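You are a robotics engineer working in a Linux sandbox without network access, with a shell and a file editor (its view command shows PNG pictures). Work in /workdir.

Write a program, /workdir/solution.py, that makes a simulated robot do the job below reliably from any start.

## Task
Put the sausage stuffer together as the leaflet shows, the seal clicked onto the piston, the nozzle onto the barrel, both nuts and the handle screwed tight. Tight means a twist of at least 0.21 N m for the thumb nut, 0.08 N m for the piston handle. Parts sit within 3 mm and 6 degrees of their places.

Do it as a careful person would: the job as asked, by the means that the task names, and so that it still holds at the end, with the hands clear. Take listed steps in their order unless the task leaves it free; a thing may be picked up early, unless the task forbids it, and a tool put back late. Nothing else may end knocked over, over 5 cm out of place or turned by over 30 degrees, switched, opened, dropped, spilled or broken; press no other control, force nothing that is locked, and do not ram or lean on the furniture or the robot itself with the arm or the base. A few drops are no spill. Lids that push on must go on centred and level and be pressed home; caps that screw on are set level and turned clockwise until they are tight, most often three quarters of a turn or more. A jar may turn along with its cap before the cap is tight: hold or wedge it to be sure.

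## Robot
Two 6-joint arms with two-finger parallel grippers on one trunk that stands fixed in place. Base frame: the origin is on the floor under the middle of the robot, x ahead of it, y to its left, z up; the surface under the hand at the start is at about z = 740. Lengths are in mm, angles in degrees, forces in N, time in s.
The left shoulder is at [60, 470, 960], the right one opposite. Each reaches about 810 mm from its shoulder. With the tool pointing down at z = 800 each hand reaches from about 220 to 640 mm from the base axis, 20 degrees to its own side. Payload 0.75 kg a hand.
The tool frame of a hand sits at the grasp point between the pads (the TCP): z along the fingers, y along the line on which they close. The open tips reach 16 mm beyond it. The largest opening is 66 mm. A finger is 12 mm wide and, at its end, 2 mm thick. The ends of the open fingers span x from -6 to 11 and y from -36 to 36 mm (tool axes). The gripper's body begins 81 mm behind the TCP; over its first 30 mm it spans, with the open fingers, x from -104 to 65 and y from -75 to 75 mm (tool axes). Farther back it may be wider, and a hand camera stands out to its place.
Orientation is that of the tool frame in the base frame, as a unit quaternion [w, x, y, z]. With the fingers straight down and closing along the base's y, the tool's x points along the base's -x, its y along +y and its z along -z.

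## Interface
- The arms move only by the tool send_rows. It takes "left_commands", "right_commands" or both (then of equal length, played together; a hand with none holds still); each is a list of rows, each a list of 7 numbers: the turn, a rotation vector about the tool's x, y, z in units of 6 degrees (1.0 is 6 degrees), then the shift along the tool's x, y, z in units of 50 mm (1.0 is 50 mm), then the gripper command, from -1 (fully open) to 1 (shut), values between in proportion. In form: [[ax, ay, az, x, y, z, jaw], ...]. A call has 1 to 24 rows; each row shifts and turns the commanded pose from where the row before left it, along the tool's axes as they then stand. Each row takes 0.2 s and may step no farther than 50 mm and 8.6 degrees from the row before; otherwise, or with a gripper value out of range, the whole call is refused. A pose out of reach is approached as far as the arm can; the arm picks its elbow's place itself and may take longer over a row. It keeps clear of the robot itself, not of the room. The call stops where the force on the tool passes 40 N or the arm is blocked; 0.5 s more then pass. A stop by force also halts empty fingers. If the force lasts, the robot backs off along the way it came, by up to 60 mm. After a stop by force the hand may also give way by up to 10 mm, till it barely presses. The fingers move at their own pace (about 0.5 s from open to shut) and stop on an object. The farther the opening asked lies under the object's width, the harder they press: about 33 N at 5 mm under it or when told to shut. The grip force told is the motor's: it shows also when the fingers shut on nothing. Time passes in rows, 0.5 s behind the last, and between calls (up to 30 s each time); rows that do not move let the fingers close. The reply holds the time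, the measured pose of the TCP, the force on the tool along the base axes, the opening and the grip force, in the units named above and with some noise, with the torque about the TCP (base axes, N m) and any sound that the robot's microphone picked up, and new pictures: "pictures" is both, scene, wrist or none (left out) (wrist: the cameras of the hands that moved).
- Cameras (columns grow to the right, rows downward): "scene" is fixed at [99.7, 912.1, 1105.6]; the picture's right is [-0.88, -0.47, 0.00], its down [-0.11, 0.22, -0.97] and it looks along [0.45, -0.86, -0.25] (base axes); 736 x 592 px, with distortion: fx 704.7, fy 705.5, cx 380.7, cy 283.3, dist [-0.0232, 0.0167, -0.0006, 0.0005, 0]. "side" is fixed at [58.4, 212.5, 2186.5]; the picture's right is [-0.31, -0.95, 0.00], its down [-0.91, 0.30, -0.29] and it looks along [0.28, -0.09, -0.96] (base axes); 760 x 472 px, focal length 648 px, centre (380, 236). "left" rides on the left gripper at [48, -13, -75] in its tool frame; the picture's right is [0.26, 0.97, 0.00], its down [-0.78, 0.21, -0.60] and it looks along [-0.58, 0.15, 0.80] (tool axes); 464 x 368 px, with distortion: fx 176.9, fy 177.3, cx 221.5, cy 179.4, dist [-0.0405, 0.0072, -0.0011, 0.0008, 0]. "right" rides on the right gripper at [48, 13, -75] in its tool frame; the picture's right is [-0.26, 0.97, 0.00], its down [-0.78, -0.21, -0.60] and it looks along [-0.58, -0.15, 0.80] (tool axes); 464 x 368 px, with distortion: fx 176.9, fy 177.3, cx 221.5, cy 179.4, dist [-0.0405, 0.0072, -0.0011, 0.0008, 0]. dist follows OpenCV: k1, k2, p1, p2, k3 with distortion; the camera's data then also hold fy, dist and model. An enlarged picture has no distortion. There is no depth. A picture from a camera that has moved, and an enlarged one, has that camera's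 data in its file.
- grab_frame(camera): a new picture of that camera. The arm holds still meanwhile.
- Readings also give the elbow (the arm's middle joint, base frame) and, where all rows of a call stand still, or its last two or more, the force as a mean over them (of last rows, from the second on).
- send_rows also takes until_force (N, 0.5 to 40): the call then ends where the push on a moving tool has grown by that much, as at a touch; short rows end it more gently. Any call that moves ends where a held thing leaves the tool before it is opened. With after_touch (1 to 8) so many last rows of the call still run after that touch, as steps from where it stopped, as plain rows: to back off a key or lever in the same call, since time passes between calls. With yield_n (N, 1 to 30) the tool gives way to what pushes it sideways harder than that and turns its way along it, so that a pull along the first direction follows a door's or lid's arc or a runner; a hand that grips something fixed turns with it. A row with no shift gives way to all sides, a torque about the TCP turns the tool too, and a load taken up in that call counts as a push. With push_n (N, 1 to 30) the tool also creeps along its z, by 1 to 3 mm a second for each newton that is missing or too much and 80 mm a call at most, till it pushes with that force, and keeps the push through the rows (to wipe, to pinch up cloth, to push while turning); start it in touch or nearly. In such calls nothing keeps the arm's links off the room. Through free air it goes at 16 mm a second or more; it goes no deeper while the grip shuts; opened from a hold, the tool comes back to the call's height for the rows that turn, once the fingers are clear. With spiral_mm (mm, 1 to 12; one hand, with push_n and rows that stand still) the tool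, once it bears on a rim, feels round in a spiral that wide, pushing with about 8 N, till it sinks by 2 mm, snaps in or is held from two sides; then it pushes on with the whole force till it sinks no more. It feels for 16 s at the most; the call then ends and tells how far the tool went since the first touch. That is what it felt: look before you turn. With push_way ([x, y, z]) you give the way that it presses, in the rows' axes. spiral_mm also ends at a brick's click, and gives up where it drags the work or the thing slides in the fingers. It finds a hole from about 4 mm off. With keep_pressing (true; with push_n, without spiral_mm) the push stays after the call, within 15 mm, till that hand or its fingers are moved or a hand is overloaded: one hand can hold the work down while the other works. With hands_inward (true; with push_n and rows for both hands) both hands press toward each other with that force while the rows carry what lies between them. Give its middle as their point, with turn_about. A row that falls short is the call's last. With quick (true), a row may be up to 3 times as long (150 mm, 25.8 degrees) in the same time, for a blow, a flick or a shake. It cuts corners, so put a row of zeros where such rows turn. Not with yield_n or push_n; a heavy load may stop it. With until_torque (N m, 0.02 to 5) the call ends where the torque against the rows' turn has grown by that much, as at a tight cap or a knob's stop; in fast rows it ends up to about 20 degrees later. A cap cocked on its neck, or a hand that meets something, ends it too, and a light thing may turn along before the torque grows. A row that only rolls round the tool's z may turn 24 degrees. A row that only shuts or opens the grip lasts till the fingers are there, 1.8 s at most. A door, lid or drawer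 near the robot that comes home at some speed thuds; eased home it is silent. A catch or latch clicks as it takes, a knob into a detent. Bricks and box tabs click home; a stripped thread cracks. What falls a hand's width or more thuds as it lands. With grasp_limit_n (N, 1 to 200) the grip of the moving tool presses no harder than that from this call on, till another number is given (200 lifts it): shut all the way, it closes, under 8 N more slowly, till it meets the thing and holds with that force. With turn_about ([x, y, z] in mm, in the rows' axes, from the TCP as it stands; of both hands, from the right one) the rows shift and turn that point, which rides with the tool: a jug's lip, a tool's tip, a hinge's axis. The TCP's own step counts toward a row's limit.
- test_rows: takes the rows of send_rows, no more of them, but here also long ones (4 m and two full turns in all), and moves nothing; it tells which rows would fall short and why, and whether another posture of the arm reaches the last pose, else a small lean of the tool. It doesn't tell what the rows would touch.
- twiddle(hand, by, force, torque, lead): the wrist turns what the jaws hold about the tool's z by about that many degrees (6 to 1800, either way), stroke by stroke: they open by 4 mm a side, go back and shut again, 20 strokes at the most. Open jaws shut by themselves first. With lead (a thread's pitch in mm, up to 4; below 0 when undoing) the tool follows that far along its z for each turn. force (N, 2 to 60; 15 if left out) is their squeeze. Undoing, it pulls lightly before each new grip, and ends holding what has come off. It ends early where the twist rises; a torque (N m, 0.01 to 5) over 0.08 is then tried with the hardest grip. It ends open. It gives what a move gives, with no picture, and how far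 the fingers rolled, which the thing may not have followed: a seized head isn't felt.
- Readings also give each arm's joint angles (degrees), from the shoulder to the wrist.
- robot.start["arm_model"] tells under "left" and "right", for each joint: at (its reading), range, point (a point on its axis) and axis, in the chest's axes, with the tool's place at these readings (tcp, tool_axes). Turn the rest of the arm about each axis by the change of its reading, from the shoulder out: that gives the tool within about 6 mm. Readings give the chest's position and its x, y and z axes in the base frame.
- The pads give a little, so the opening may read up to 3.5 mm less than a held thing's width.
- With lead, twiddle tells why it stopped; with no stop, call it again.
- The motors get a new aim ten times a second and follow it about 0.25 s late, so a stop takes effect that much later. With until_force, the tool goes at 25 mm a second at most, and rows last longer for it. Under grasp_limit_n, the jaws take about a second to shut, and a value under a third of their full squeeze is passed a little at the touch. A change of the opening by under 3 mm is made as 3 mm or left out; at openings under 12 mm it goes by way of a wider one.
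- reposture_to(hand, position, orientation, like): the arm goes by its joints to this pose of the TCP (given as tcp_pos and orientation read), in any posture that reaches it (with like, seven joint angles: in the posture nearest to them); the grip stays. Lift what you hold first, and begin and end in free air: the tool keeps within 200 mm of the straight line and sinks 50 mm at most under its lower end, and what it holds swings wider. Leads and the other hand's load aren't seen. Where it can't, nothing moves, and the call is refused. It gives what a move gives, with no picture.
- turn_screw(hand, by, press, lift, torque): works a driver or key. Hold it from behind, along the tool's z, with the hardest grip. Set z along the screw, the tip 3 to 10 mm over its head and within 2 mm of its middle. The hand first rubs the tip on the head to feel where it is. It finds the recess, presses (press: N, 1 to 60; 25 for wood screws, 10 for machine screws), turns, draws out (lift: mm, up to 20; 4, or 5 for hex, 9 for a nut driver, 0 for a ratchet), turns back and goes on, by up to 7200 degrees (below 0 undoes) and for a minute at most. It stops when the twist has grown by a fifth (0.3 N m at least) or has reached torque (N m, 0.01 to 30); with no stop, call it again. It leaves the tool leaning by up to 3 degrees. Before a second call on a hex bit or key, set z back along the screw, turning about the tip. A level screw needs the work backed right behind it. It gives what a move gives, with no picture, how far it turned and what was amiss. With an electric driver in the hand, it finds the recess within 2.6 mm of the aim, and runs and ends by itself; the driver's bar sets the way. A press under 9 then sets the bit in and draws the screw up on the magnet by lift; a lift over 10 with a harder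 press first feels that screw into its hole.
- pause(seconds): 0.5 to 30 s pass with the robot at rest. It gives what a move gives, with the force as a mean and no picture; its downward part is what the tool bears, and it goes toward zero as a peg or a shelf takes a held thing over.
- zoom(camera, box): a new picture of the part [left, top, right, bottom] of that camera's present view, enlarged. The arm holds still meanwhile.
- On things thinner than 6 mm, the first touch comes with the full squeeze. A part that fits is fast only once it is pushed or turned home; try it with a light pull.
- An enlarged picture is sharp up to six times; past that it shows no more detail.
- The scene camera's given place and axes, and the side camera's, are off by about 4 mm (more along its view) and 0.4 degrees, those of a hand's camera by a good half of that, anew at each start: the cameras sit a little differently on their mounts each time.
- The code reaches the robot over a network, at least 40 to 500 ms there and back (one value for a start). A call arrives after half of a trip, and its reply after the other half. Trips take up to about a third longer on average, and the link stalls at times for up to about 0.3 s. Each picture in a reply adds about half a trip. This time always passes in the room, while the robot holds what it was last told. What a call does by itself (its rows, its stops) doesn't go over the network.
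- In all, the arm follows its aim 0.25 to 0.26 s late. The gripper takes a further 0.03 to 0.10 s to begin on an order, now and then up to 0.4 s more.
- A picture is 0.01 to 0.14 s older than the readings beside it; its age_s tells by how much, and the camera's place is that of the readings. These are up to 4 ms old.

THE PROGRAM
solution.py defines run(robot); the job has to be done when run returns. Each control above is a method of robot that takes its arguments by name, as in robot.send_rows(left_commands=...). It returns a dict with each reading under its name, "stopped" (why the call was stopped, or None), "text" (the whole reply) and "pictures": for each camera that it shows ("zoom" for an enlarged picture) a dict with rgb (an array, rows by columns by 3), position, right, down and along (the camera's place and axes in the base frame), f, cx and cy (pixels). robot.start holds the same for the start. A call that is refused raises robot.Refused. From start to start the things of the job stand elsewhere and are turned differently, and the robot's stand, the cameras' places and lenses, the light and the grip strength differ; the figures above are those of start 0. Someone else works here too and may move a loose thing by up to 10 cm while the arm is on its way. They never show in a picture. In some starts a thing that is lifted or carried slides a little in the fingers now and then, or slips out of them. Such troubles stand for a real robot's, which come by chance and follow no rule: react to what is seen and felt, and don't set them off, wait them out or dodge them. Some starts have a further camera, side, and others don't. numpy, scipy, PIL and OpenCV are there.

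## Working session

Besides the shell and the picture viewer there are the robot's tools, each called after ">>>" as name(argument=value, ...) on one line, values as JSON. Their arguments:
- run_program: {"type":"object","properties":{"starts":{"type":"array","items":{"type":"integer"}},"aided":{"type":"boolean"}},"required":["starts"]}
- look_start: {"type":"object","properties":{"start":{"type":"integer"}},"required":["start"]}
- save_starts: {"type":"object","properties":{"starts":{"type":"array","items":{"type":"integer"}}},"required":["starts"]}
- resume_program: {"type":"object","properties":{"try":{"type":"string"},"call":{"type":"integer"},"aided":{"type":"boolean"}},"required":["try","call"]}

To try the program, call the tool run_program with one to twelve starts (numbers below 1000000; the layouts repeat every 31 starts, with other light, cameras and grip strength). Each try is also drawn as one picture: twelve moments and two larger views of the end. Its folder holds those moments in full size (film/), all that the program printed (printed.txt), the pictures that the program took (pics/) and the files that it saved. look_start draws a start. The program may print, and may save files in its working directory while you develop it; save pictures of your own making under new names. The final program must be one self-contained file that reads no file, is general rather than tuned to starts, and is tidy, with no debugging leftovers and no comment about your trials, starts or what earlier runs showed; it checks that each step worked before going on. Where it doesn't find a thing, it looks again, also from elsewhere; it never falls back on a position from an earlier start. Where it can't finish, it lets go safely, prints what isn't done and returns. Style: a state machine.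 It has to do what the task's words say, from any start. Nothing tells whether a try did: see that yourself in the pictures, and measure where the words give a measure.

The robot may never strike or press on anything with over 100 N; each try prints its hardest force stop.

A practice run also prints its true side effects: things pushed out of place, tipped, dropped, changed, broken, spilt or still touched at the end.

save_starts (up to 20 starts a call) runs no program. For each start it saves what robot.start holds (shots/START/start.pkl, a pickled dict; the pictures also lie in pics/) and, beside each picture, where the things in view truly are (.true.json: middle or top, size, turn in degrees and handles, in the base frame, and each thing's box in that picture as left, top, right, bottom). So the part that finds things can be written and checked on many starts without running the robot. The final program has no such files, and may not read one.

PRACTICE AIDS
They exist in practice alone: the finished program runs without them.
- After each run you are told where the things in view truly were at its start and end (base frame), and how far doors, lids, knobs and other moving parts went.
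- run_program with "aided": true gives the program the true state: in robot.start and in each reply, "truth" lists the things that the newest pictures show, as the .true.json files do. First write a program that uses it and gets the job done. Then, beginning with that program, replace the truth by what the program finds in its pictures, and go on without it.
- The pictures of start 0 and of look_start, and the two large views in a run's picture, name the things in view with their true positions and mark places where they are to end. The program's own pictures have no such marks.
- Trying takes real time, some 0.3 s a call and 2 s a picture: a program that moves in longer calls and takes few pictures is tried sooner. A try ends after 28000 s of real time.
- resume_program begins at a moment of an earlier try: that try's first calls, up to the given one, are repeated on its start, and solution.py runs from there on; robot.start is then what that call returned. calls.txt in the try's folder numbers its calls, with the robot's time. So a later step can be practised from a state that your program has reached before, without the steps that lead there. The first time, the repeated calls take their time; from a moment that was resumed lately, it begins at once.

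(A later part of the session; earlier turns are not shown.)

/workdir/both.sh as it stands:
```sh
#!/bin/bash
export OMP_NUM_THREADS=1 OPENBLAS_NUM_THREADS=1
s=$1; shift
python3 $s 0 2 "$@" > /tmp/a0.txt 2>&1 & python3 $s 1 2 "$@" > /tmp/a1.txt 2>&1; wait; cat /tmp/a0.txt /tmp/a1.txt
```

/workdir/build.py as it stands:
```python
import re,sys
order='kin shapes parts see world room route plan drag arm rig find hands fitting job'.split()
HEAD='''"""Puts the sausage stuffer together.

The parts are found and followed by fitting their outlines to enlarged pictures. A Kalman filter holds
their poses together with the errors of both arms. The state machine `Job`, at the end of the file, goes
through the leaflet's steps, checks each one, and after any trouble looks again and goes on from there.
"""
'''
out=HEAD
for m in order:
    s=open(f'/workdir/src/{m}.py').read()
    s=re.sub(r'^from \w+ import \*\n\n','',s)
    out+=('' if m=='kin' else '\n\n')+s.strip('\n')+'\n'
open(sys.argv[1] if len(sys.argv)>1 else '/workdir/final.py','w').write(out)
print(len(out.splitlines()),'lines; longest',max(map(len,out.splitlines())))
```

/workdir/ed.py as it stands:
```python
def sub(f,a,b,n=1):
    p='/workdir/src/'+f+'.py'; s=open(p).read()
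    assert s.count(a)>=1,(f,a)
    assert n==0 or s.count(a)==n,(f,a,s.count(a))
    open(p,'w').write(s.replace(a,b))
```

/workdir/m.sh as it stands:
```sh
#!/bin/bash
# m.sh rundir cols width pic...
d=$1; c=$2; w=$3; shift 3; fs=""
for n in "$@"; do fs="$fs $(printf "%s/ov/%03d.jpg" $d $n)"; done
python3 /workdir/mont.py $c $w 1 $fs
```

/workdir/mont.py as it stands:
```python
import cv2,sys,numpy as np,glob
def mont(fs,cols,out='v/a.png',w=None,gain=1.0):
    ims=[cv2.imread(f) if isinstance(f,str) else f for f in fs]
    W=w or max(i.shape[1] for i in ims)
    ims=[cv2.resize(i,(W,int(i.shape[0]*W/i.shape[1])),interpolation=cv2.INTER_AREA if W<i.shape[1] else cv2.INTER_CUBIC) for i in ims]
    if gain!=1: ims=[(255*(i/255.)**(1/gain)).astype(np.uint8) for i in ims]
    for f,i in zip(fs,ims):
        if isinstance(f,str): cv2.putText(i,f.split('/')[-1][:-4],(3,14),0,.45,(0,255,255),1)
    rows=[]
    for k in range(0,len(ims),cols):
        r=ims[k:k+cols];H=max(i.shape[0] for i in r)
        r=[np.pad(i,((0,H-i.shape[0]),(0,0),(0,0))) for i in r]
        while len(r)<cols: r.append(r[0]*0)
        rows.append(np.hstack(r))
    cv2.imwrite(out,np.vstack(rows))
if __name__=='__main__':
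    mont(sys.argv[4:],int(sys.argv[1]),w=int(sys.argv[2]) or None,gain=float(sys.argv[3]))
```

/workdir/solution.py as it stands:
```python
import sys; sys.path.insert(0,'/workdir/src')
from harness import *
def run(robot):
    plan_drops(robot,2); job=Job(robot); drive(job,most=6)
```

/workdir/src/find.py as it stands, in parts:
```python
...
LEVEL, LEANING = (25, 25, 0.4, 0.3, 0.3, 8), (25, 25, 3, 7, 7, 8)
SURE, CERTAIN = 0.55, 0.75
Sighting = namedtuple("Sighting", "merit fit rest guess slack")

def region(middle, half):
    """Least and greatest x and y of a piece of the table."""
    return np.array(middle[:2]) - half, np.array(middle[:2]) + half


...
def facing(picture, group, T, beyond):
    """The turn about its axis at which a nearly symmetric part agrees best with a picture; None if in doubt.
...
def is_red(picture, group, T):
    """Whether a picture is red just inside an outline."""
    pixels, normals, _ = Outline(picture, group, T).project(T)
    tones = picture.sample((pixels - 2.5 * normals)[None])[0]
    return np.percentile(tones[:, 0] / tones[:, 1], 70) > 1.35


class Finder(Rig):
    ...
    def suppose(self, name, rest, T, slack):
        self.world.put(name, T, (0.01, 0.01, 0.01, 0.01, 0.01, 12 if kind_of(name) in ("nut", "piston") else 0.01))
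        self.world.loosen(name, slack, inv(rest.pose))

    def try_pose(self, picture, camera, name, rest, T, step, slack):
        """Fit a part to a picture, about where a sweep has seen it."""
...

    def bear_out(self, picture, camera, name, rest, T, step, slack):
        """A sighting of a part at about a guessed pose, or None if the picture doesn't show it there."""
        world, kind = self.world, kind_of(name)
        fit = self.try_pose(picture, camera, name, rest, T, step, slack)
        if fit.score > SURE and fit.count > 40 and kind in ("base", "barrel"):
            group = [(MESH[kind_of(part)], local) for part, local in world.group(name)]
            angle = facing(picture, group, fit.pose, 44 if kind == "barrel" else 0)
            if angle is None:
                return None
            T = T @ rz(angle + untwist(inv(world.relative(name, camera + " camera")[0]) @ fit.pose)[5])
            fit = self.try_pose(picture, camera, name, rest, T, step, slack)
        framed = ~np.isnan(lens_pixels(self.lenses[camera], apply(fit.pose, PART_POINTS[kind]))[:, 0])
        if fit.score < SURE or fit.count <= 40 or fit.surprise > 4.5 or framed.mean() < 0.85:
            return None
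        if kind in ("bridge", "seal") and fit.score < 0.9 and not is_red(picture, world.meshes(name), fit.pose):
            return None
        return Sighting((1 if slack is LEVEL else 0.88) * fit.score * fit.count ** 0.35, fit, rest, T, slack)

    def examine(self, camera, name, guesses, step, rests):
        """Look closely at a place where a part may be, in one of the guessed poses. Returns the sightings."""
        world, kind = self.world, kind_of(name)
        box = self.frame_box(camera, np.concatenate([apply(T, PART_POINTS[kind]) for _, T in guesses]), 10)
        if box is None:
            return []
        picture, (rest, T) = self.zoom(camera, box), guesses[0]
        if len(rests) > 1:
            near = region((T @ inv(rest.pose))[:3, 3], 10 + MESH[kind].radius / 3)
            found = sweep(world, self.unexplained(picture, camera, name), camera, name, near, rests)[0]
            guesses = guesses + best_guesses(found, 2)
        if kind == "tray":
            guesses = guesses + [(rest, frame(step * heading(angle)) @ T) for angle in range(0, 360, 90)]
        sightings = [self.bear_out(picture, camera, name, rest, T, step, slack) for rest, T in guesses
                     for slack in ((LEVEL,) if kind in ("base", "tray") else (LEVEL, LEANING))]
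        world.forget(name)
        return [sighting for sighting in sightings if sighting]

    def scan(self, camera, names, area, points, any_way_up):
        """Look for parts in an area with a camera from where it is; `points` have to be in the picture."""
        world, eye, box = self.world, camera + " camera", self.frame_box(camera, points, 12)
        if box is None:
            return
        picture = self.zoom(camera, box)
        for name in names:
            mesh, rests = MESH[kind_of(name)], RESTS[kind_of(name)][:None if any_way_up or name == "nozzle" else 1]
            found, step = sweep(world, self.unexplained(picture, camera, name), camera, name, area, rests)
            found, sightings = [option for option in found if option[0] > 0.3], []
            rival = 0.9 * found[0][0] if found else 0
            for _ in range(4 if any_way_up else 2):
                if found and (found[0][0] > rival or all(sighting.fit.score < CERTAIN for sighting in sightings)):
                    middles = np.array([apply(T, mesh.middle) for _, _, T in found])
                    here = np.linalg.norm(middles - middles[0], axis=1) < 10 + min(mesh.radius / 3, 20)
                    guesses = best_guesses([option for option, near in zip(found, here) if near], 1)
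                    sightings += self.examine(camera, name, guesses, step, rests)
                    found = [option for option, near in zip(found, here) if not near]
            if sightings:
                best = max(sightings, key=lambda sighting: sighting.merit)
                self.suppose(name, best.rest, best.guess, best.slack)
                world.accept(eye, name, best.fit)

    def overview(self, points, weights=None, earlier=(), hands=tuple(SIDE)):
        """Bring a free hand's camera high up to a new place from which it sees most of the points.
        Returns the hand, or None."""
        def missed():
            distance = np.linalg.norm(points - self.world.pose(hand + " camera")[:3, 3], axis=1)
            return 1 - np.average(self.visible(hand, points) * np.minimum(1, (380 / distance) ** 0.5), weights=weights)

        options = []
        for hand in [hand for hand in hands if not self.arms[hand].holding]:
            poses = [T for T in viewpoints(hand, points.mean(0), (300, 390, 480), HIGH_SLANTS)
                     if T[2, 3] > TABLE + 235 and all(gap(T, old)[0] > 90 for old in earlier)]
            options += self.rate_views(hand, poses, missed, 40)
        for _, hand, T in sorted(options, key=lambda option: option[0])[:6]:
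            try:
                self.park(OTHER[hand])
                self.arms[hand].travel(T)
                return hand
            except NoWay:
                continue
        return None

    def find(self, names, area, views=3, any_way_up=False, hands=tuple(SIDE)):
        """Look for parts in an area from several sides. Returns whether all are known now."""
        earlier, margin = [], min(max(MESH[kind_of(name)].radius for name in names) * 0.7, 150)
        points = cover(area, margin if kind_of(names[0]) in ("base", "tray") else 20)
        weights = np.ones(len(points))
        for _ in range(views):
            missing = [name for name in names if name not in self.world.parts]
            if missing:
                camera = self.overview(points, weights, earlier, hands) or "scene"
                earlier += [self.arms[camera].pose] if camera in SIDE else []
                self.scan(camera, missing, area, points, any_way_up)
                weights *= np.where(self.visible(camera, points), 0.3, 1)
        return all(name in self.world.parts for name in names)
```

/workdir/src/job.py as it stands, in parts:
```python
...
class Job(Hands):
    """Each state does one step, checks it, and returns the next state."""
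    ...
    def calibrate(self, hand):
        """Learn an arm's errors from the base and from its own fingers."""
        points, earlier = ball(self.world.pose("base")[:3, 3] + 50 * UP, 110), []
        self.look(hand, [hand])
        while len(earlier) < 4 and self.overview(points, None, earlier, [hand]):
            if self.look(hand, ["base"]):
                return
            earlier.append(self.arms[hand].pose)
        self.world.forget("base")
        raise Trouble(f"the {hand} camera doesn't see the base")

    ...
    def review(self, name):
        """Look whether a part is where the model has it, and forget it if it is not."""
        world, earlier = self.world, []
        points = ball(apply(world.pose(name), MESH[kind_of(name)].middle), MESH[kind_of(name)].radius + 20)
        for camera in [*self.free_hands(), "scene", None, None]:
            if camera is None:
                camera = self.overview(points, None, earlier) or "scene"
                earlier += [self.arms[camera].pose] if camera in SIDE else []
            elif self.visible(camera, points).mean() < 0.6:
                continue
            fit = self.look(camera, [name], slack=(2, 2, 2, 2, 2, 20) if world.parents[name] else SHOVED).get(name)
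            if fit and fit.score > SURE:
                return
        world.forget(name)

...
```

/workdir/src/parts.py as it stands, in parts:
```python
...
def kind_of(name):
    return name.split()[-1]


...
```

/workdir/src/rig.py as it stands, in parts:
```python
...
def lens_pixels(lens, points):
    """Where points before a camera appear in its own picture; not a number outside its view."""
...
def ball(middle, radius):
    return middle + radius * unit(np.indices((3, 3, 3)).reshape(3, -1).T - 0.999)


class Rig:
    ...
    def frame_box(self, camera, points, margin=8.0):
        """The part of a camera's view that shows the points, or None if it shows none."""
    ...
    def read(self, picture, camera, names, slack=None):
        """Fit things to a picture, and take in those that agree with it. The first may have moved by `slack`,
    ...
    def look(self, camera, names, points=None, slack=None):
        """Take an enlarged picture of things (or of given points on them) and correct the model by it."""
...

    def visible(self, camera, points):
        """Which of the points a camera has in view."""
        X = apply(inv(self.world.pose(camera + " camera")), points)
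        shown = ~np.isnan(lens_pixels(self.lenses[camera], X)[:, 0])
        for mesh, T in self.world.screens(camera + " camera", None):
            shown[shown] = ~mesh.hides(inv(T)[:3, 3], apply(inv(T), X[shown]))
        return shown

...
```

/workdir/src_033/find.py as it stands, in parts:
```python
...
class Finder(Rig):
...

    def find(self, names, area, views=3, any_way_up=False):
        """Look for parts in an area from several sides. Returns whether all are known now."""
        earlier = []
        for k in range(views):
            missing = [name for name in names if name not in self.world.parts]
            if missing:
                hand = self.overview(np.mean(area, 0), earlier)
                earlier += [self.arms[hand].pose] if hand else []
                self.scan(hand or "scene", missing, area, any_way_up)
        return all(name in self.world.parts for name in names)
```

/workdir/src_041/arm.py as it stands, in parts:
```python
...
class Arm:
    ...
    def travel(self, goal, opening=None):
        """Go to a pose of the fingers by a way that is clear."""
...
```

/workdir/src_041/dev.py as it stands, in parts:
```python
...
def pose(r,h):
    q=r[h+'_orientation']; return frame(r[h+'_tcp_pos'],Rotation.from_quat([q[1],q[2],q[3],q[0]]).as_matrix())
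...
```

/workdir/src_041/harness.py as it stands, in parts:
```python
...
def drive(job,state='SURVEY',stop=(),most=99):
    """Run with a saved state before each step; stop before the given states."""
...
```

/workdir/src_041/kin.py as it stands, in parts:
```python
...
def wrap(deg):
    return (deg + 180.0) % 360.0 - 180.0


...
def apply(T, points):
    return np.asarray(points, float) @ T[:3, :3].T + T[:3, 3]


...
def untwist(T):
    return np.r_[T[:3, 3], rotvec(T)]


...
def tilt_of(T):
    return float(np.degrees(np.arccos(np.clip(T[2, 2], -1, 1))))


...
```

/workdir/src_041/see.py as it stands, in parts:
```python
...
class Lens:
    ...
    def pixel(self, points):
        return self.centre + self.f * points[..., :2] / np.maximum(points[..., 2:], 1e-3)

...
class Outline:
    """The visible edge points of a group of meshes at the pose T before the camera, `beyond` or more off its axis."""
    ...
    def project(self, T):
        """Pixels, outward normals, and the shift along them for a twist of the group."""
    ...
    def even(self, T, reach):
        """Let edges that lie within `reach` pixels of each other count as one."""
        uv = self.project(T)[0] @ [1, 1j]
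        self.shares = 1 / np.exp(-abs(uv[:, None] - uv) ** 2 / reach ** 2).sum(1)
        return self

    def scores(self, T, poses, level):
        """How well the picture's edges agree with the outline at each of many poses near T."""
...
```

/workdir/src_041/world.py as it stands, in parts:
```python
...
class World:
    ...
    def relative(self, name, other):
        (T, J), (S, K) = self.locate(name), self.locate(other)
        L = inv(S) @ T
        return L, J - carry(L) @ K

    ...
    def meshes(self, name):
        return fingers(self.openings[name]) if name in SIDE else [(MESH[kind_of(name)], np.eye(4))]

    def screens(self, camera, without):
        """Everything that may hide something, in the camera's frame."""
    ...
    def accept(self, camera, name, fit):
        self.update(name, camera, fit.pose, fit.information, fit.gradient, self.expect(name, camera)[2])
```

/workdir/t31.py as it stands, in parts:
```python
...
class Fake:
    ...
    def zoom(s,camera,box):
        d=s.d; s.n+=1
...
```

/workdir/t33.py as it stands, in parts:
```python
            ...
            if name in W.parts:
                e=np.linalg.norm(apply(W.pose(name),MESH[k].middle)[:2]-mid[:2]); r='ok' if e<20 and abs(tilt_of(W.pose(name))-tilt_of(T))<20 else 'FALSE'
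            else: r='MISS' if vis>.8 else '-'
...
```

```bash
cd /workdir && cat > e3.py <<'EOF'
from ed import sub
sub('see','''        """Let edges that lie within `reach` pixels of each other count as one."""
        uv = self.project(T)[0] @ [1, 1j]
        self.shares = 1 / np.exp(-abs(uv[:, None] - uv) ** 2 / reach ** 2).sum(1)
''','''        """Let edges within `reach` pixels of each other count as one, and those that run a common way for less."""
        uv, normals = (v @ [1, 1j] for v in self.project(T)[:2])
        shares = 1 / np.exp(-abs(uv[:, None] - uv) ** 2 / reach ** 2).sum(1)
        self.shares = shares / np.sqrt((normals[:, None] * normals.conj()).real ** 8 @ shares)
''')
sub('rig','''    def visible(self, camera, points):
        """Which of the points a camera has in view."""''','''    def visible(self, camera, points, through=None):
        """Which of the points a camera has in view, if it could see `through` one part."""''')
sub('rig','''self.world.screens(camera + " camera", None):''','''self.world.screens(camera + " camera", through):''')
sub('find','''Sighting = namedtuple("Sighting", "merit fit rest guess slack")''','''Sighting = namedtuple("Sighting", "sure merit fit rest guess slack")''')
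sub('find','''SURE, CERTAIN = 0.55, 0.75''','''LIKELY, SURE, CERTAIN = 0.45, 0.55, 0.75''')
s=open('/workdir/src/find.py').read()
a=s.index('    def bear_out'); b=s.index('    def examine')
s=s[:a]+'''    def bear_out(self, picture, camera, name, rest, T, step, slack):
        """How well a picture shows a part at about a guessed pose."""
        world, kind, eye = self.world, kind_of(name), camera + " camera"
        fit, angle = self.try_pose(picture, camera, name, rest, T, step, slack), 0
        if fit.score > LIKELY and fit.count > 40 and kind in ("base", "barrel"):
            group = [(MESH[kind_of(part)], local) for part, local in world.group(name)]
            angle = facing(picture, group, fit.pose, 44 if kind == "barrel" else 0)
            if angle is not None:
                T = T @ rz(angle + untwist(inv(world.relative(name, eye)[0]) @ fit.pose)[5])
                fit = self.try_pose(picture, camera, name, rest, T, step, slack)
        points = apply(fit.pose, PART_POINTS[kind])
        sure = (angle is not None and fit.score > SURE and fit.count > 40 and fit.surprise < 4.5
                and np.isfinite(lens_pixels(self.lenses[camera], points)).mean() > 0.85
                and self.visible(camera, apply(world.pose(eye), points), name).mean() > (0.3 if kind == "tray" else 0.6)
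                and (kind not in ("bridge", "seal") or fit.score > 0.9 or is_red(picture, world.meshes(name), fit.pose)))
        return Sighting(sure, (1 if slack is LEVEL else 0.88) * fit.score * fit.count ** 0.35, fit, rest, T, slack)

'''+s[b:]
open('/workdir/src/find.py','w').write(s)
sub('find','''        return [sighting for sighting in sightings if sighting]''','''        return [sighting for sighting in sightings if sighting.fit.score > LIKELY]''')
sub('find','''        """Look for parts in an area with a camera from where it is; `points` have to be in the picture."""
        world, eye, box = self.world, camera + " camera", self.frame_box(camera, points, 12)
        if box is None:
            return
        picture = self.zoom(camera, box)
''','''        """Look for parts in an area with a camera from where it is; `points` have to be in the picture.
        Returns where it may have seen those that it isn't sure of."""
        world, eye, box, hunches = self.world, camera + " camera", self.frame_box(camera, points, 12), {}
        if box is None:
            return hunches
        picture = self.zoom(camera, box)
''')
sub('find','''all(sighting.fit.score < CERTAIN for sighting in sightings)):''','''not any(s.sure and s.fit.score > CERTAIN for s in sightings)):''')
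sub('find','''            if sightings:
                best = max(sightings, key=lambda sighting: sighting.merit)
                self.suppose(name, best.rest, best.guess, best.slack)
                world.accept(eye, name, best.fit)
''','''            best = max(sightings, key=lambda sighting: sighting[:2], default=None)
            if best and best.sure:
                self.suppose(name, best.rest, best.guess, best.slack)
                world.accept(eye, name, best.fit)
            elif best:
                hunches[name] = apply(world.pose(eye) @ best.fit.pose, mesh.middle)
        return hunches
''')
sub('find','''        for _ in range(views):
            missing = [name for name in names if name not in self.world.parts]
            if missing:
                camera = self.overview(points, weights, earlier, hands) or "scene"
                earlier += [self.arms[camera].pose] if camera in SIDE else []
                self.scan(camera, missing, area, points, any_way_up)
                weights *= np.where(self.visible(camera, points), 0.3, 1)
''','''        for _ in range(views):
            missing = [name for name in names if name not in self.world.parts]
            if missing:
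                camera = self.overview(points, weights, earlier)
                hunches = self.scan(camera, missing, area, points, any_way_up)
                weights *= np.where(self.visible(camera, points), 0.3, 1)
                for name, middle in hunches.items():
                    near = ball(middle, MESH[kind_of(name)].radius + 25)
                    self.scan(self.overview(near, None, earlier), [name], region(middle, (30, 30)), near, any_way_up)
''')
sub('find','''    def find(self, names, area, views=3, any_way_up=False, hands=tuple(SIDE)):''','''    def find(self, names, area, views=3, any_way_up=False):''')
sub('find','''    def overview(self, points, weights=None, earlier=(), hands=tuple(SIDE)):
        """Bring a free hand's camera high up to a new place from which it sees most of the points.
        Returns the hand, or None."""''','''    def overview(self, points, weights, earlier, hands=tuple(SIDE)):
        """Bring a free hand's camera high up to a place that is not among the `earlier` ones and from which
        it sees most of the points. Returns that camera, or else the fixed one."""''')
sub('find','''                self.arms[hand].travel(T)
                return hand
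            except NoWay:
                continue
        return None
''','''                self.arms[hand].travel(T)
            except NoWay:
                continue
            earlier.append(T)
            return hand
        return "scene"
''')
sub('job','''        while len(earlier) < 4 and self.overview(points, None, earlier, [hand]):
            if self.look(hand, ["base"]):
                return
            earlier.append(self.arms[hand].pose)
''','''        while len(earlier) < 4 and self.overview(points, None, earlier, [hand]) == hand:
            if self.look(hand, ["base"]):
                return
''')
sub('job','''                camera = self.overview(points, None, earlier) or "scene"
                earlier += [self.arms[camera].pose] if camera in SIDE else []
''','''                camera = self.overview(points, None, earlier)
''')
EOF
python3 e3.py && ./both.sh t33.py | cut -c1-130 && python3 t31.py; grep -n "overview\|\.find(" src/*.py | grep -v "^src/find"
```

```text
040_start12 020 barrel MISS v1.0 faceNone faceNone faceNone faceNone
040_start12 028 barrel MISS v1.0 faceNone faceNone 0.57/n636/s0.7 faceNone 0.57/n634/s0.8 faceNone
040_start12 028 first nut MISS v1.0 0.29/n100/s0.7 0.33/n100/s0.9
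040_start15 020 barrel MISS v0.9 0.45/n459/s1.7 face-1.0 0.46/n454/s1.4 0.42/n462/s1.0
040_start15 036 piston MISS v1.0 0.49/n441/s1.1 0.50/n437/s1.1
040_start15 036 bridge MISS v1.0 0.69/n281/s0.5 0.68/n279/s0.6
040_start15 036 handle MISS v1.0 
040_start21 020 barrel MISS v1.0 faceNone faceNone faceNone faceNone
040_start21 020 first nut MISS v1.0 0.53/n83/s3.5 0.36/n81/s3.4
040_start21 042 second nut MISS v1.0 0.39/n109/s0.6 0.38/n110/s0.6
040_start28 049 second nut MISS v1.0 0.53/n99/s4.2 0.34/n99/s2.0
041_start12 020 barrel MISS v1.0 faceNone faceNone faceNone faceNone
041_start12 020 first nut MISS v1.0 0.27/n104/s0.5 0.71/n101/s4.7
041_start15 021 barrel MISS v1.0 faceNone faceNone 0.44/n503/s1.8 0.44/n504/s1.4
041_start15 038 piston MISS v1.0 0.54/n444/s0.8 0.54/n440/s0.6
041_start15 038 handle MISS v1.0 
041_start21 019 barrel MISS v1.0 faceNone faceNone faceNone
041_start21 019 first nut MISS v1.0 0.51/n96/s3.1 0.37/n91/s3.1
041_start29 026 barrel MISS v1.0 faceNone faceNone 0.49/n595/s0.6 faceNone 0.51/n598/s0.6 faceNone
041_start29 026 first nut MISS v1.0 0.50/n110/s1.5 0.49/n108/s1.5

{'ok': 55, '-': 10, 'MISS': 20}
/039_start9 033 handle MISS v1.0 
040_start27 018 barrel MISS v1.0 faceNone faceNone 0.57/n658/s0.6 faceNone 0.57/n654/s0.5 faceNone
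040_start29 026 barrel MISS v1.0 faceNone faceNone faceNone faceNone
040_start29 026 first nut MISS v1.0 0.47/n109/s1.5 0.49/n105/s1.6
041_start13 014 barrel MISS v1.0 0.38/n476/s3.5 0.36/n483/s2.7
041_start20 021 barrel MISS v1.0 faceNone faceNone 0.61/n510/s1.5 faceNone 0.61/n503/s1.2 faceNone
041_start23 017 barrel MISS v1.0 faceNone faceNone 0.64/n544/s1.1 faceNone faceNone
041_start23 017 first nut MISS v1.0 0.28/n98/s2.1 0.19/n99/s1.4
041_start27 019 barrel MISS v1.0 faceNone faceNone 0.53/n493/s1.2 faceNone 0.53/n497/s0.9 faceNone
041_start30 018 barrel MISS v1.0 faceNone faceNone 0.48/n494/s1.5 faceNone 0.51/n489/s1.4 faceNone

{'ok': 54, 'MISS': 10, '-': 7}
041_start11 nozzle | 150r v0.6 ok/t6
041_start11 bridge | 430r v0.5 ok/t0
041_start12 seal | 174l v0.7 MISS
041_start12 seal | 207r v0.0 -, 211r v0.0 -, 213r v0.0 -, 217l v1.0 ok/t0, 219l v1.0 MISS, 221l v1.0 ok/t0
041_start12 bridge | 423l v0.5 -
041_start13 second nut | 520r v1.0 ok/t0
041_start13 second nut | 543r v1.0 ok/t0
041_start15 piston | 308r v0.6 FALSE220/t99
041_start15 bridge | 387r v0.7 ok/t0
041_start20 second nut | 544l v1.0 ok/t0
041_start21 bridge | 287r v0.6 -, 291r v0.6 ok/t0
041_start23 barrel | 116l v0.4 -, 120l v0.5 -, 127l v0.4 -, 134r v0.1 -, 138r v0.0 -, 144l v0.7 MISS, 148l v0.7 MISS, 154r v0.0 -, 159r v0.0 -, 165l v0.0 -, 170l v1.0 MISS, 176r v0.0 -, 181r v0.0 -, 189r v0.0 -
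041_start23 bridge | 476r v0.6 MISS
041_start26 seal | 214r v0.9 MISS
041_start26 bridge | 368r v0.6 ok/t0
041_start27 seal | 194r v0.1 -
041_start27 second nut | 532r v0.3 -, 538r v0.3 -, 543r v1.0 ok/t0, 548l v0.3 -, 552l v0.0 -, 556l v0.0 -, 561l v0.0 -, 566r v0.6 MISS, 570r v1.0 ok/t0
041_start30 barrel | 179l v1.0 ok/t86, 184l v1.0 MISS, 189r v0.1 -, 194r v0.1 -, 198r v0.0 -, 204l v0.6 -, 209l v0.6 -, 215r v0.0 -, 219r v0.0 -, 225l v0.0 -, 230l v0.9 ok/t84, 237r v0.0 -, 241r v0.0 -, 250r v0.0 -
src/job.py:62:            if self.find(names, area, views, any_way_up):
src/job.py:71:        while len(earlier) < 4 and self.overview(points, None, earlier, [hand]) == hand:
src/job.py:89:            if not self.find([tray], region(world.pose("base")[:2, 3] + (-35, 340 * side), (100, 85)), 4):
src/job.py:91:            self.find(BESIDE[hand], region(world.pose(tray)[:2, 3] - (10, 45 * side), (190, 205)))
src/job.py:341:                camera = self.overview(points, None, earlier)
```

```bash
cd /workdir && cat > e4.py <<'EOF'
from ed import sub
sub('find','''        sure = (angle is not None and fit.score > SURE and fit.count > 40 and fit.surprise < 4.5
                and np.isfinite(lens_pixels(self.lenses[camera], points)).mean() > 0.85
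                and self.visible(camera, apply(world.pose(eye), points), name).mean() > (0.3 if kind == "tray" else 0.6)
''','''        framed = (abs(picture.pixel(points) / picture.size - 0.5) < 0.5).all(1)
        shown = self.visible(camera, apply(world.pose(eye), points), name)
        sure = (angle is not None and fit.score > SURE and fit.count > 40 and fit.surprise < 4.5
                and framed.mean() > 0.8 and (kind == "tray" or (framed & shown).mean() > 0.6)
''')
EOF
python3 e4.py; for i in 1 2 3; do python3 t31.py piston; done; for d in runs/04[01]*; do echo -n "$(awk '/^STATE BASE/{exit} /facing None/{n++} /facing [-0-9]/{k++} /sweep .* barrel/{s++} END{print n+0"/"k+0"/"s+0}' $d/log.txt) "; done; echo; rm -f /tmp/off/ov/*; python3 t31.py barrel 23:170 23:144 | cut -c1-150 | grep -v lean | head -30
```

```text
041_start15 piston | 308r v0.6 -
041_start15 piston | 308r v0.6 -
041_start15 piston | 308r v0.6 -
0/3/1 0/3/1 2/3/2 0/3/1 2/3/1 1/2/1 4/3/2 0/3/1 0/3/1 1/2/1 0/3/1 0/3/2 1/4/1 0/3/1 0/3/1 0/3/1 0/3/1 0/3/1 2/3/2 0/3/1 0/3/1 0/3/1 2/3/2 3/2/1 
  pic 1 sweep left barrel f=255 step 8.3 0.4s: 0.62 (412 351); 0.50 (409 352); 0.49 (409 403)
  pic 2 sweep left barrel f=608 step 7.1 0.1s: 0.84 (413 350); 0.83 (417 351); 0.52 (422 275)
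  pic 3 try left barrel tilt180 level f=608 score 0.38 n246 s0.8 (412.2 352.6 855.4 | yaw -29.8 tilt 179.9)
  pic 5 try left barrel tilt0 level f=608 score 0.67 n273 s1.8 (413.7 350.0 743.1 | yaw 0.6 tilt 0.7)
  facing None
  facing None
  pic 7 try left barrel tilt89 level f=608 score 0.11 n236 s0.4 (410.9 404.9 783.8 | yaw 9.5 tilt 88.7)
  pic 9 try left barrel tilt0 level f=608 score 0.67 n272 s1.6 (413.6 349.9 743.0 | yaw -58.5 tilt 0.7)
  facing None
  facing None
  pic 11 try left barrel tilt0 level f=608 score 0.66 n271 s1.7 (413.6 349.9 743.0 | yaw 1.9 tilt 0.7)
  facing None
  facing None
  pic 13 try left barrel tilt180 level f=608 score 0.38 n248 s1.1 (412.5 352.5 855.3 | yaw -1.8 tilt 179.8)
  pic 15 try left barrel tilt180 level f=608 score 0.37 n246 s0.6 (414.7 352.1 853.8 | yaw -28.3 tilt 179.9)
  pic 17 sweep left barrel f=577 step 7.3 0.1s: 0.82 (416 350); 0.79 (416 352); 0.52 (391 394)
  pic 18 try left barrel tilt0 level f=577 score 0.52 n342 s1.8 (413.5 349.9 743.1 | yaw -151.3 tilt 0.7)
  facing None
  facing None
  pic 20 try left barrel tilt89 level f=577 score 0.09 n222 s0.9 (347.3 339.3 783.4 | yaw -70.1 tilt 88.7)
  pic 22 try left barrel tilt180 level f=577 score 0.12 n305 s0.5 (369.7 365.9 853.9 | yaw 2.5 tilt 180.0)
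  pic 24 try left barrel tilt89 level f=577 score 0.09 n339 s0.6 (447.1 356.3 783.9 | yaw -82.2 tilt 88.7)
  pic 26 try left barrel tilt180 level f=577 score 0.27 n340 s1.2 (412.1 352.7 855.5 | yaw 144.7 tilt 179.8)
  pic 28 try left barrel tilt180 level f=577 score 0.40 n235 s0.9 (412.1 352.6 855.5 | yaw 3.2 tilt 179.8)
  pic 30 try left barrel tilt0 level f=577 score 0.69 n257 s1.6 (413.7 350.0 743.0 | yaw -1.4 tilt 0.6)
  facing None
  facing None
  pic 32 try left barrel tilt0 level f=577 score 0.70 n257 s1.6 (413.6 350.0 743.1 | yaw -60.0 tilt 0.6)
  facing None
  facing None
```

```bash
cd /workdir && ls /tmp/off/ov | wc -l; python3 t31.py barrel 23:170 23:144 | grep -n "f=25\|f=2[0-9][0-9] \|f=3[0-9][0-9] " | cut -c1-100; ./m.sh /tmp/off 4 400 1 5 9 30 $(python3 t31.py barrel 23:170 23:144 | awk '/sweep/&&/f=[123][0-9][0-9] /{c++} c==2&&/pic/{print $2}' | sed -n '1p;3p;5p;7p')
```

```text
106
1:  pic 1 sweep left barrel f=255 step 8.3 0.4s: 0.62 (412 351); 0.50 (409 352); 0.49 (409 403)
67:  pic 54 sweep left barrel f=260 step 7.9 0.5s: 1.63 (417 351); 1.48 (415 351); 0.93 (466 367)
```

View /workdir/v/a.png

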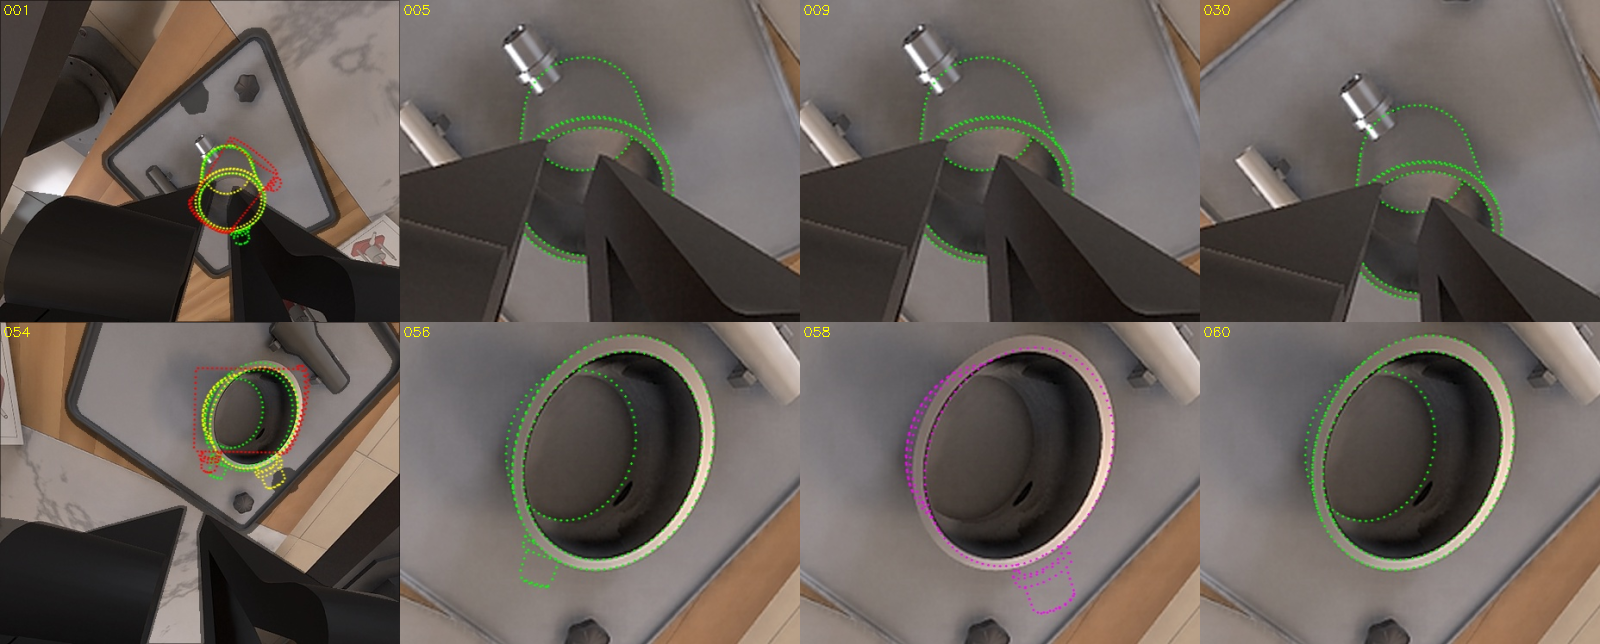

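```bash
cd /workdir && cat > t36.py <<'EOF'
import sys
sys.argv=['x','barrel']+sys.argv[1:]
src=open('/workdir/t31.py').read()
head,main=src.split("if __name__=='__main__':\n")
exec(head); H.say=lambda *a: None
def dbg(picture, group, T, beyond):
    for level in (0,1):
        turns, evidence = np.arange(-9, 351, 2.0).reshape(-1, 10), []
        for near in turns:
            middle = T @ rz(near.mean())
            outline = Outline(picture, group, middle, beyond=beyond)
            evidence += list((outline.scores(middle, T @ np.array([rz(a) for a in near]), level) - 0.2) * len(outline))
        t,e=turns.ravel(),np.array(evidence); pk=[]
        for i in np.argsort(-e):
            if len(pk)<3 and all(abs(wrap(t[i]-p))>25 for p,_ in pk): pk.append((t[i],e[i]))
        print(' L%d'%level,' '.join('%.0f:%.1f'%p for p in pk),end='')
    print()
    return None
F.facing=dbg
exec("if 1:\n"+main)
EOF
python3 t36.py 23:144 | head -5
```

```text
 L0 -9:-0.0 309:-0.0 279:-0.0 L1 169:14.7 -9:-0.0 305:-0.0
 L0 167:2.2 -9:-0.0 309:-0.0 L1 167:14.5 -9:-0.0 305:-0.0
 L0 223:0.4 -9:-0.0 17:-0.0 L1 227:12.8 -9:-0.0 23:-0.0
 L0 227:1.3 -9:-0.0 17:-0.0 L1 227:14.8 -9:-0.0 23:-0.0
 L0 167:5.7 -9:-0.0 309:-0.0 L1 167:14.8 -9:-0.0 303:-0.0
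```

```bash
cd /workdir && cat > e5.py <<'EOF'
from ed import sub
sub('find','''    turns, evidence = np.arange(-9, 351, 2.0).reshape(-1, 10), []
    for near in turns:
        middle = T @ rz(near.mean())
        outline = Outline(picture, group, middle, beyond=beyond)
        evidence += list((outline.scores(middle, T @ np.array([rz(a) for a in near]), 0) - 0.2) * len(outline))
    turns, evidence = turns.ravel(), np.array(evidence)
    best = turns[evidence.argmax()]
    return best if evidence.max() > evidence[abs(wrap(turns - best)) > 25].max() + 9 else None
''','''    turns = np.arange(-9, 351, 2.0)
    for level in (0, 1):
        evidence = []
        for near in turns.reshape(-1, 10):
            middle = T @ rz(near.mean())
            outline = Outline(picture, group, middle, beyond=beyond)
            evidence += list((outline.scores(middle, T @ np.array([rz(a) for a in near]), level) - 0.2) * len(outline))
        best = turns[np.argmax(evidence)]
        if max(evidence) > np.array(evidence)[abs(wrap(turns - best)) > 25].max() + 9 + 3 * level:
            return best
    return None
''')
s=open('/workdir/t33.py').read()
s=s.replace("abs(tilt_of(W.pose(name))-tilt_of(T))<20 else","abs(tilt_of(W.pose(name))-tilt_of(T))<20 and (k!='barrel' or gap(W.pose(name),T)[1]<12) else")
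open('/workdir/t33.py','w').write(s)
EOF
python3 e5.py; ./both.sh t33.py | grep -v nut | cut -c1-130 && python3 t31.py barrel
```

```text
040_start12 020 barrel MISS v1.0 faceNone faceNone faceNone faceNone
040_start12 028 barrel MISS v1.0 faceNone faceNone 0.57/n636/s0.7 faceNone 0.57/n634/s0.8 faceNone
040_start15 020 barrel MISS v0.9 0.45/n459/s1.7 face-1.0 0.46/n454/s1.4 0.42/n462/s1.0
040_start15 036 piston MISS v1.0 0.49/n441/s1.1 0.50/n437/s1.1
040_start15 036 bridge MISS v1.0 0.69/n281/s0.5 0.68/n279/s0.6
040_start15 036 handle MISS v1.0 
040_start21 020 barrel MISS v1.0 faceNone faceNone faceNone faceNone
041_start15 021 barrel MISS v1.0 faceNone faceNone 0.44/n503/s1.8 0.44/n501/s1.4
041_start15 038 piston MISS v1.0 0.54/n444/s0.8 0.54/n444/s0.7
041_start15 038 bridge MISS v1.0 0.70/n279/s0.8 0.69/n277/s1.1 0.68/n288/s4.1 0.61/n289/s3.9
041_start15 038 handle MISS v1.0 
041_start21 019 barrel MISS v1.0 faceNone faceNone faceNone
041_start29 026 barrel MISS v1.0 faceNone faceNone 0.49/n597/s0.6 faceNone 0.50/n597/s0.5 faceNone

{'ok': 55, '-': 10, 'MISS': 20}
/039_start9 033 handle MISS v1.0 
040_start27 018 barrel MISS v1.0 faceNone faceNone 0.57/n655/s0.6 faceNone 0.57/n658/s0.3 faceNone
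040_start29 026 barrel MISS v1.0 faceNone faceNone faceNone faceNone
041_start13 014 barrel MISS v1.0 0.37/n478/s3.4 0.36/n482/s2.9
041_start20 021 barrel MISS v1.0 faceNone faceNone 0.61/n507/s1.6 faceNone 0.61/n508/s1.3 faceNone
041_start27 019 barrel MISS v1.0 faceNone faceNone 0.53/n494/s1.2 faceNone 0.53/n496/s0.9 faceNone
041_start30 018 barrel MISS v1.0 face161.0 0.49/n483/s1.5 face159.0 0.51/n481/s1.5 0.48/n490/s1.4 face-1.0

{'ok': 55, 'MISS': 9, '-': 7}
041_start23 barrel | 116l v0.4 -, 120l v0.5 -, 127l v0.4 -, 134r v0.1 -, 138r v0.0 -, 144l v0.7 ok/t0, 148l v0.7 ok/t0, 154r v0.0 -, 159r v0.0 -, 165l v0.0 -, 170l v1.0 MISS, 176r v0.0 -, 181r v0.0 -, 189r v0.0 -
041_start30 barrel | 179l v1.0 MISS, 184l v1.0 ok/t86, 189r v0.1 -, 194r v0.1 -, 198r v0.0 -, 204l v0.6 -, 209l v0.6 -, 215r v0.0 -, 219r v0.0 -, 225l v0.0 -, 230l v0.9 ok/t85, 237r v0.0 -, 241r v0.0 -, 250r v0.0 -
```

```bash
cd /workdir && cp solution.py dev_solution.py && python3 build.py solution.py && cp -r src src_042
```

```text
2980 lines; longest 128
```

>>> run_program(starts=[29,10])

```text
start 29: the program ran to its end; ended at 1038 s after 663 calls; force stops 0; side effects: none; picture: runs/042_start29/film.png
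truly, at the start (base frame, mm): stuffer base middle [510.0, -179.0, 826.0], turned 101.0 degrees; stuffer barrel middle [558.0, 172.0, 799.0], turned -90.0 degrees; stuffer piston middle [587.0, -505.0, 836.0], turned 8.0 degrees; guide bridge middle [484.0, -496.0, 751.0], turned -82.0 degrees; sausage nozzle middle [437.0, 37.0, 764.0], turned -90.0 degrees; piston seal middle [550.0, -415.0, 750.0], turned 103.0 degrees; thumb nut middle [384.0, 264.0, 751.0], turned -89.0 degrees; thumb nut middle [377.0, -484.0, 754.0], turned 83.0 degrees; piston handle middle [324.0, -344.0, 755.0], turned -78.0 degrees; parts tray middle [495.0, 112.0, 752.0], turned -90.0 degrees; parts tray middle [498.0, -493.0, 745.0], turned -82.0 degrees
truly, at the end (base frame, mm): stuffer base middle [426.0, -147.0, 826.0], turned -111.0 degrees; stuffer barrel middle [463.0, -306.0, 795.0], turned -66.0 degrees; stuffer piston middle [587.0, -505.0, 836.0], turned 8.0 degrees; guide bridge middle [484.0, -495.0, 751.0], turned -82.0 degrees; sausage nozzle middle [432.0, 37.0, 764.0], turned -89.0 degrees; piston seal middle [549.0, -415.0, 750.0], turned 103.0 degrees; thumb nut middle [384.0, 264.0, 751.0], turned -89.0 degrees; thumb nut middle [377.0, -484.0, 754.0], turned 83.0 degrees; piston handle middle [324.0, -344.0, 755.0], turned -78.0 degrees; parts tray middle [498.0, -493.0, 745.0], turned -82.0 degrees
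SURVEY
BASE
BASE
BASE
BASE
BASE
BASE
BASE
BARREL
planning again: the left arm can't reach
planning again: the left arm can't reach
planning again: the left arm can't reach
planning again: the left arm can't reach
trouble: the barrel could not be fetched
RECOVER
BASE
BASE
BARREL
trouble: the barrel stops short of its seat
RECOVER
BASE
BARREL
trouble: the barrel stops short of its seat
RECOVER
BASE
BARREL
trouble: the barrel stops short of its seat
RECOVER
BASE
BARREL
trouble: the barrel stops short of its seat
RECOVER
BASE
BARREL
trouble: the barrel stops short of its seat
RECOVER
BASE
BARREL
trouble: the barrel stops short of its seat
GIVE UP
not done: barrel, nozzle, seal, piston, bridge, first nut, second nut, handle

start 10: the program ran to its end; ended at 1124 s after 703 calls; force stops 0; side effects: none; picture: runs/042_start10/film.png
truly, at the start (base frame, mm): stuffer base middle [379.0, 87.0, 826.0], turned 14.0 degrees; stuffer barrel middle [491.0, 458.0, 799.0], turned -91.0 degrees; stuffer piston middle [431.0, -382.0, 836.0], turned -14.0 degrees; guide bridge middle [358.0, -300.0, 751.0], turned -94.0 degrees; sausage nozzle middle [367.0, 325.0, 764.0], turned -91.0 degrees; piston seal middle [460.0, -210.0, 750.0], turned -91.0 degrees; thumb nut middle [379.0, 479.0, 754.0], turned 149.0 degrees; thumb nut middle [293.0, -321.0, 754.0], turned 131.0 degrees; piston handle middle [268.0, -190.0, 759.0], turned -145.0 degrees; parts tray middle [373.0, -301.0, 745.0], turned -94.0 degrees; parts tray middle [426.0, 399.0, 752.0], turned -91.0 degrees; oregano shaker middle [645.0, -201.0, 786.0], turned -90.0 degrees; fennel shaker middle [645.0, -277.0, 786.0], turned -90.0 degrees
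truly, at the end (base frame, mm): stuffer base middle [295.0, 21.0, 826.0], turned 67.0 degrees; stuffer barrel middle [311.0, 14.0, 814.0], turned 67.0 degrees; stuffer piston middle [295.0, 20.0, 855.0], turned -96.0 degrees; guide bridge middle [295.0, 20.0, 897.0], turned -112.0 degrees; sausage nozzle middle [392.0, -21.0, 781.0], turned 67.0 degrees; piston seal middle [295.0, 20.0, 777.0], turned 179.0 degrees; thumb nut middle [324.0, 90.0, 914.0], turned -176.0 degrees; thumb nut middle [266.0, -48.0, 914.0], turned -118.0 degrees; piston handle middle [295.0, 20.0, 953.0], turned -107.0 degrees; parts tray middle [373.0, -301.0, 745.0], turned -94.0 degrees; parts tray middle [426.0, 399.0, 752.0], turned -91.0 degrees; chili shaker middle [645.0, -429.0, 786.0], turned -90.0 degrees; parmesan shaker middle [645.0, -353.0, 786.0], turned -90.0 degrees
SURVEY
BASE
BASE
BASE
BARREL
NOZZLE
SEAL
PISTON
BRIDGE
NUT
NUT
HANDLE
CHECK
the stuffer is together
```

```bash
cd /workdir && cat > solution.py <<'EOF'
import sys; sys.path.insert(0,'/workdir/src')
from harness import *
def run(robot):
    job=Job(robot); drive(job,most=2)
EOF
cp solution.py dev_solution.py
```

```text
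(no output)
```

View /workdir/runs/042_start29/film.png

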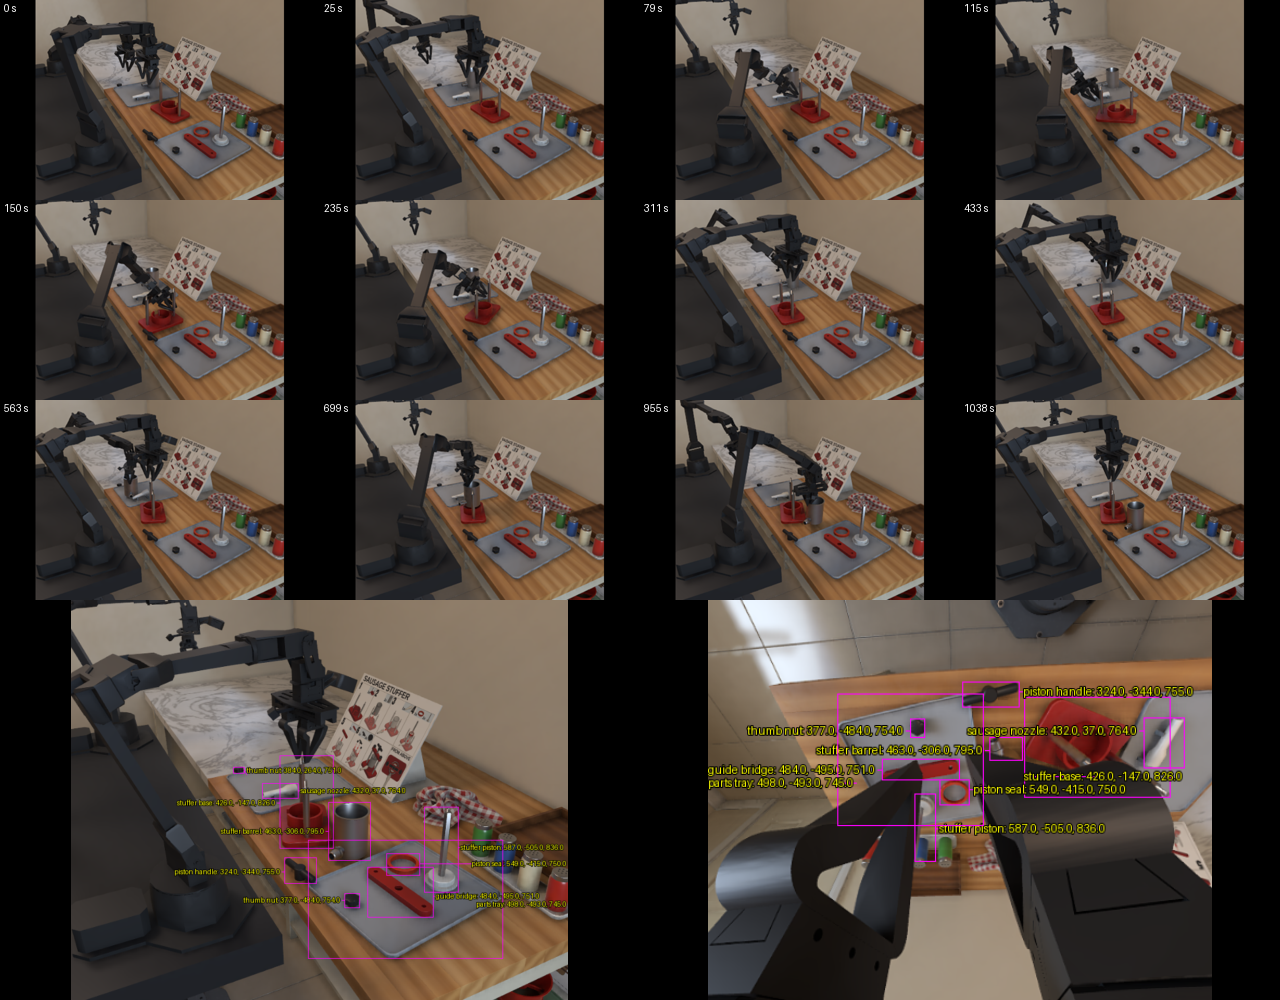

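>>> run_program(starts=[29])

```text
start 29: the program ran to its end; ended at 703 s after 489 calls; force stops 0; side effects: none; picture: runs/043_start29/film.png
truly, at the start (base frame, mm): stuffer base middle [510.0, -179.0, 826.0], turned 101.0 degrees; stuffer barrel middle [558.0, 172.0, 799.0], turned -90.0 degrees; stuffer piston middle [587.0, -505.0, 836.0], turned 8.0 degrees; guide bridge middle [484.0, -496.0, 751.0], turned -82.0 degrees; sausage nozzle middle [437.0, 37.0, 764.0], turned -90.0 degrees; piston seal middle [550.0, -415.0, 750.0], turned 103.0 degrees; thumb nut middle [384.0, 264.0, 751.0], turned -89.0 degrees; thumb nut middle [377.0, -484.0, 754.0], turned 83.0 degrees; piston handle middle [324.0, -344.0, 755.0], turned -78.0 degrees; parts tray middle [495.0, 112.0, 752.0], turned -90.0 degrees; parts tray middle [498.0, -493.0, 745.0], turned -82.0 degrees
truly, at the end (base frame, mm): stuffer base middle [421.0, -110.0, 826.0], turned -179.0 degrees; stuffer barrel middle [566.0, 146.0, 799.0], turned 152.0 degrees; stuffer piston middle [587.0, -505.0, 836.0], turned 8.0 degrees; guide bridge middle [484.0, -496.0, 751.0], turned -82.0 degrees; sausage nozzle middle [437.0, 37.0, 764.0], turned -90.0 degrees; piston seal middle [550.0, -415.0, 750.0], turned 103.0 degrees; thumb nut middle [384.0, 264.0, 751.0], turned -88.0 degrees; thumb nut middle [377.0, -484.0, 754.0], turned 83.0 degrees; piston handle middle [324.0, -344.0, 755.0], turned -78.0 degrees; parts tray middle [495.0, 112.0, 752.0], turned -90.0 degrees; leaflet middle [798.0, 78.0, 873.0], turned -90.0 degrees; parts tray middle [498.0, -493.0, 745.0], turned -82.0 degrees
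SURVEY
BASE
BASE
BASE
BASE
BASE
BASE
BASE
BASE
BARREL
trouble: the barrel could not be fetched
RECOVER
BASE
BARREL
trouble: the barrel could not be fetched
RECOVER
BASE
BARREL
trouble: the barrel could not be fetched
RECOVER
not done: barrel, nozzle, seal, piston, bridge, first nut, second nut, handle
```

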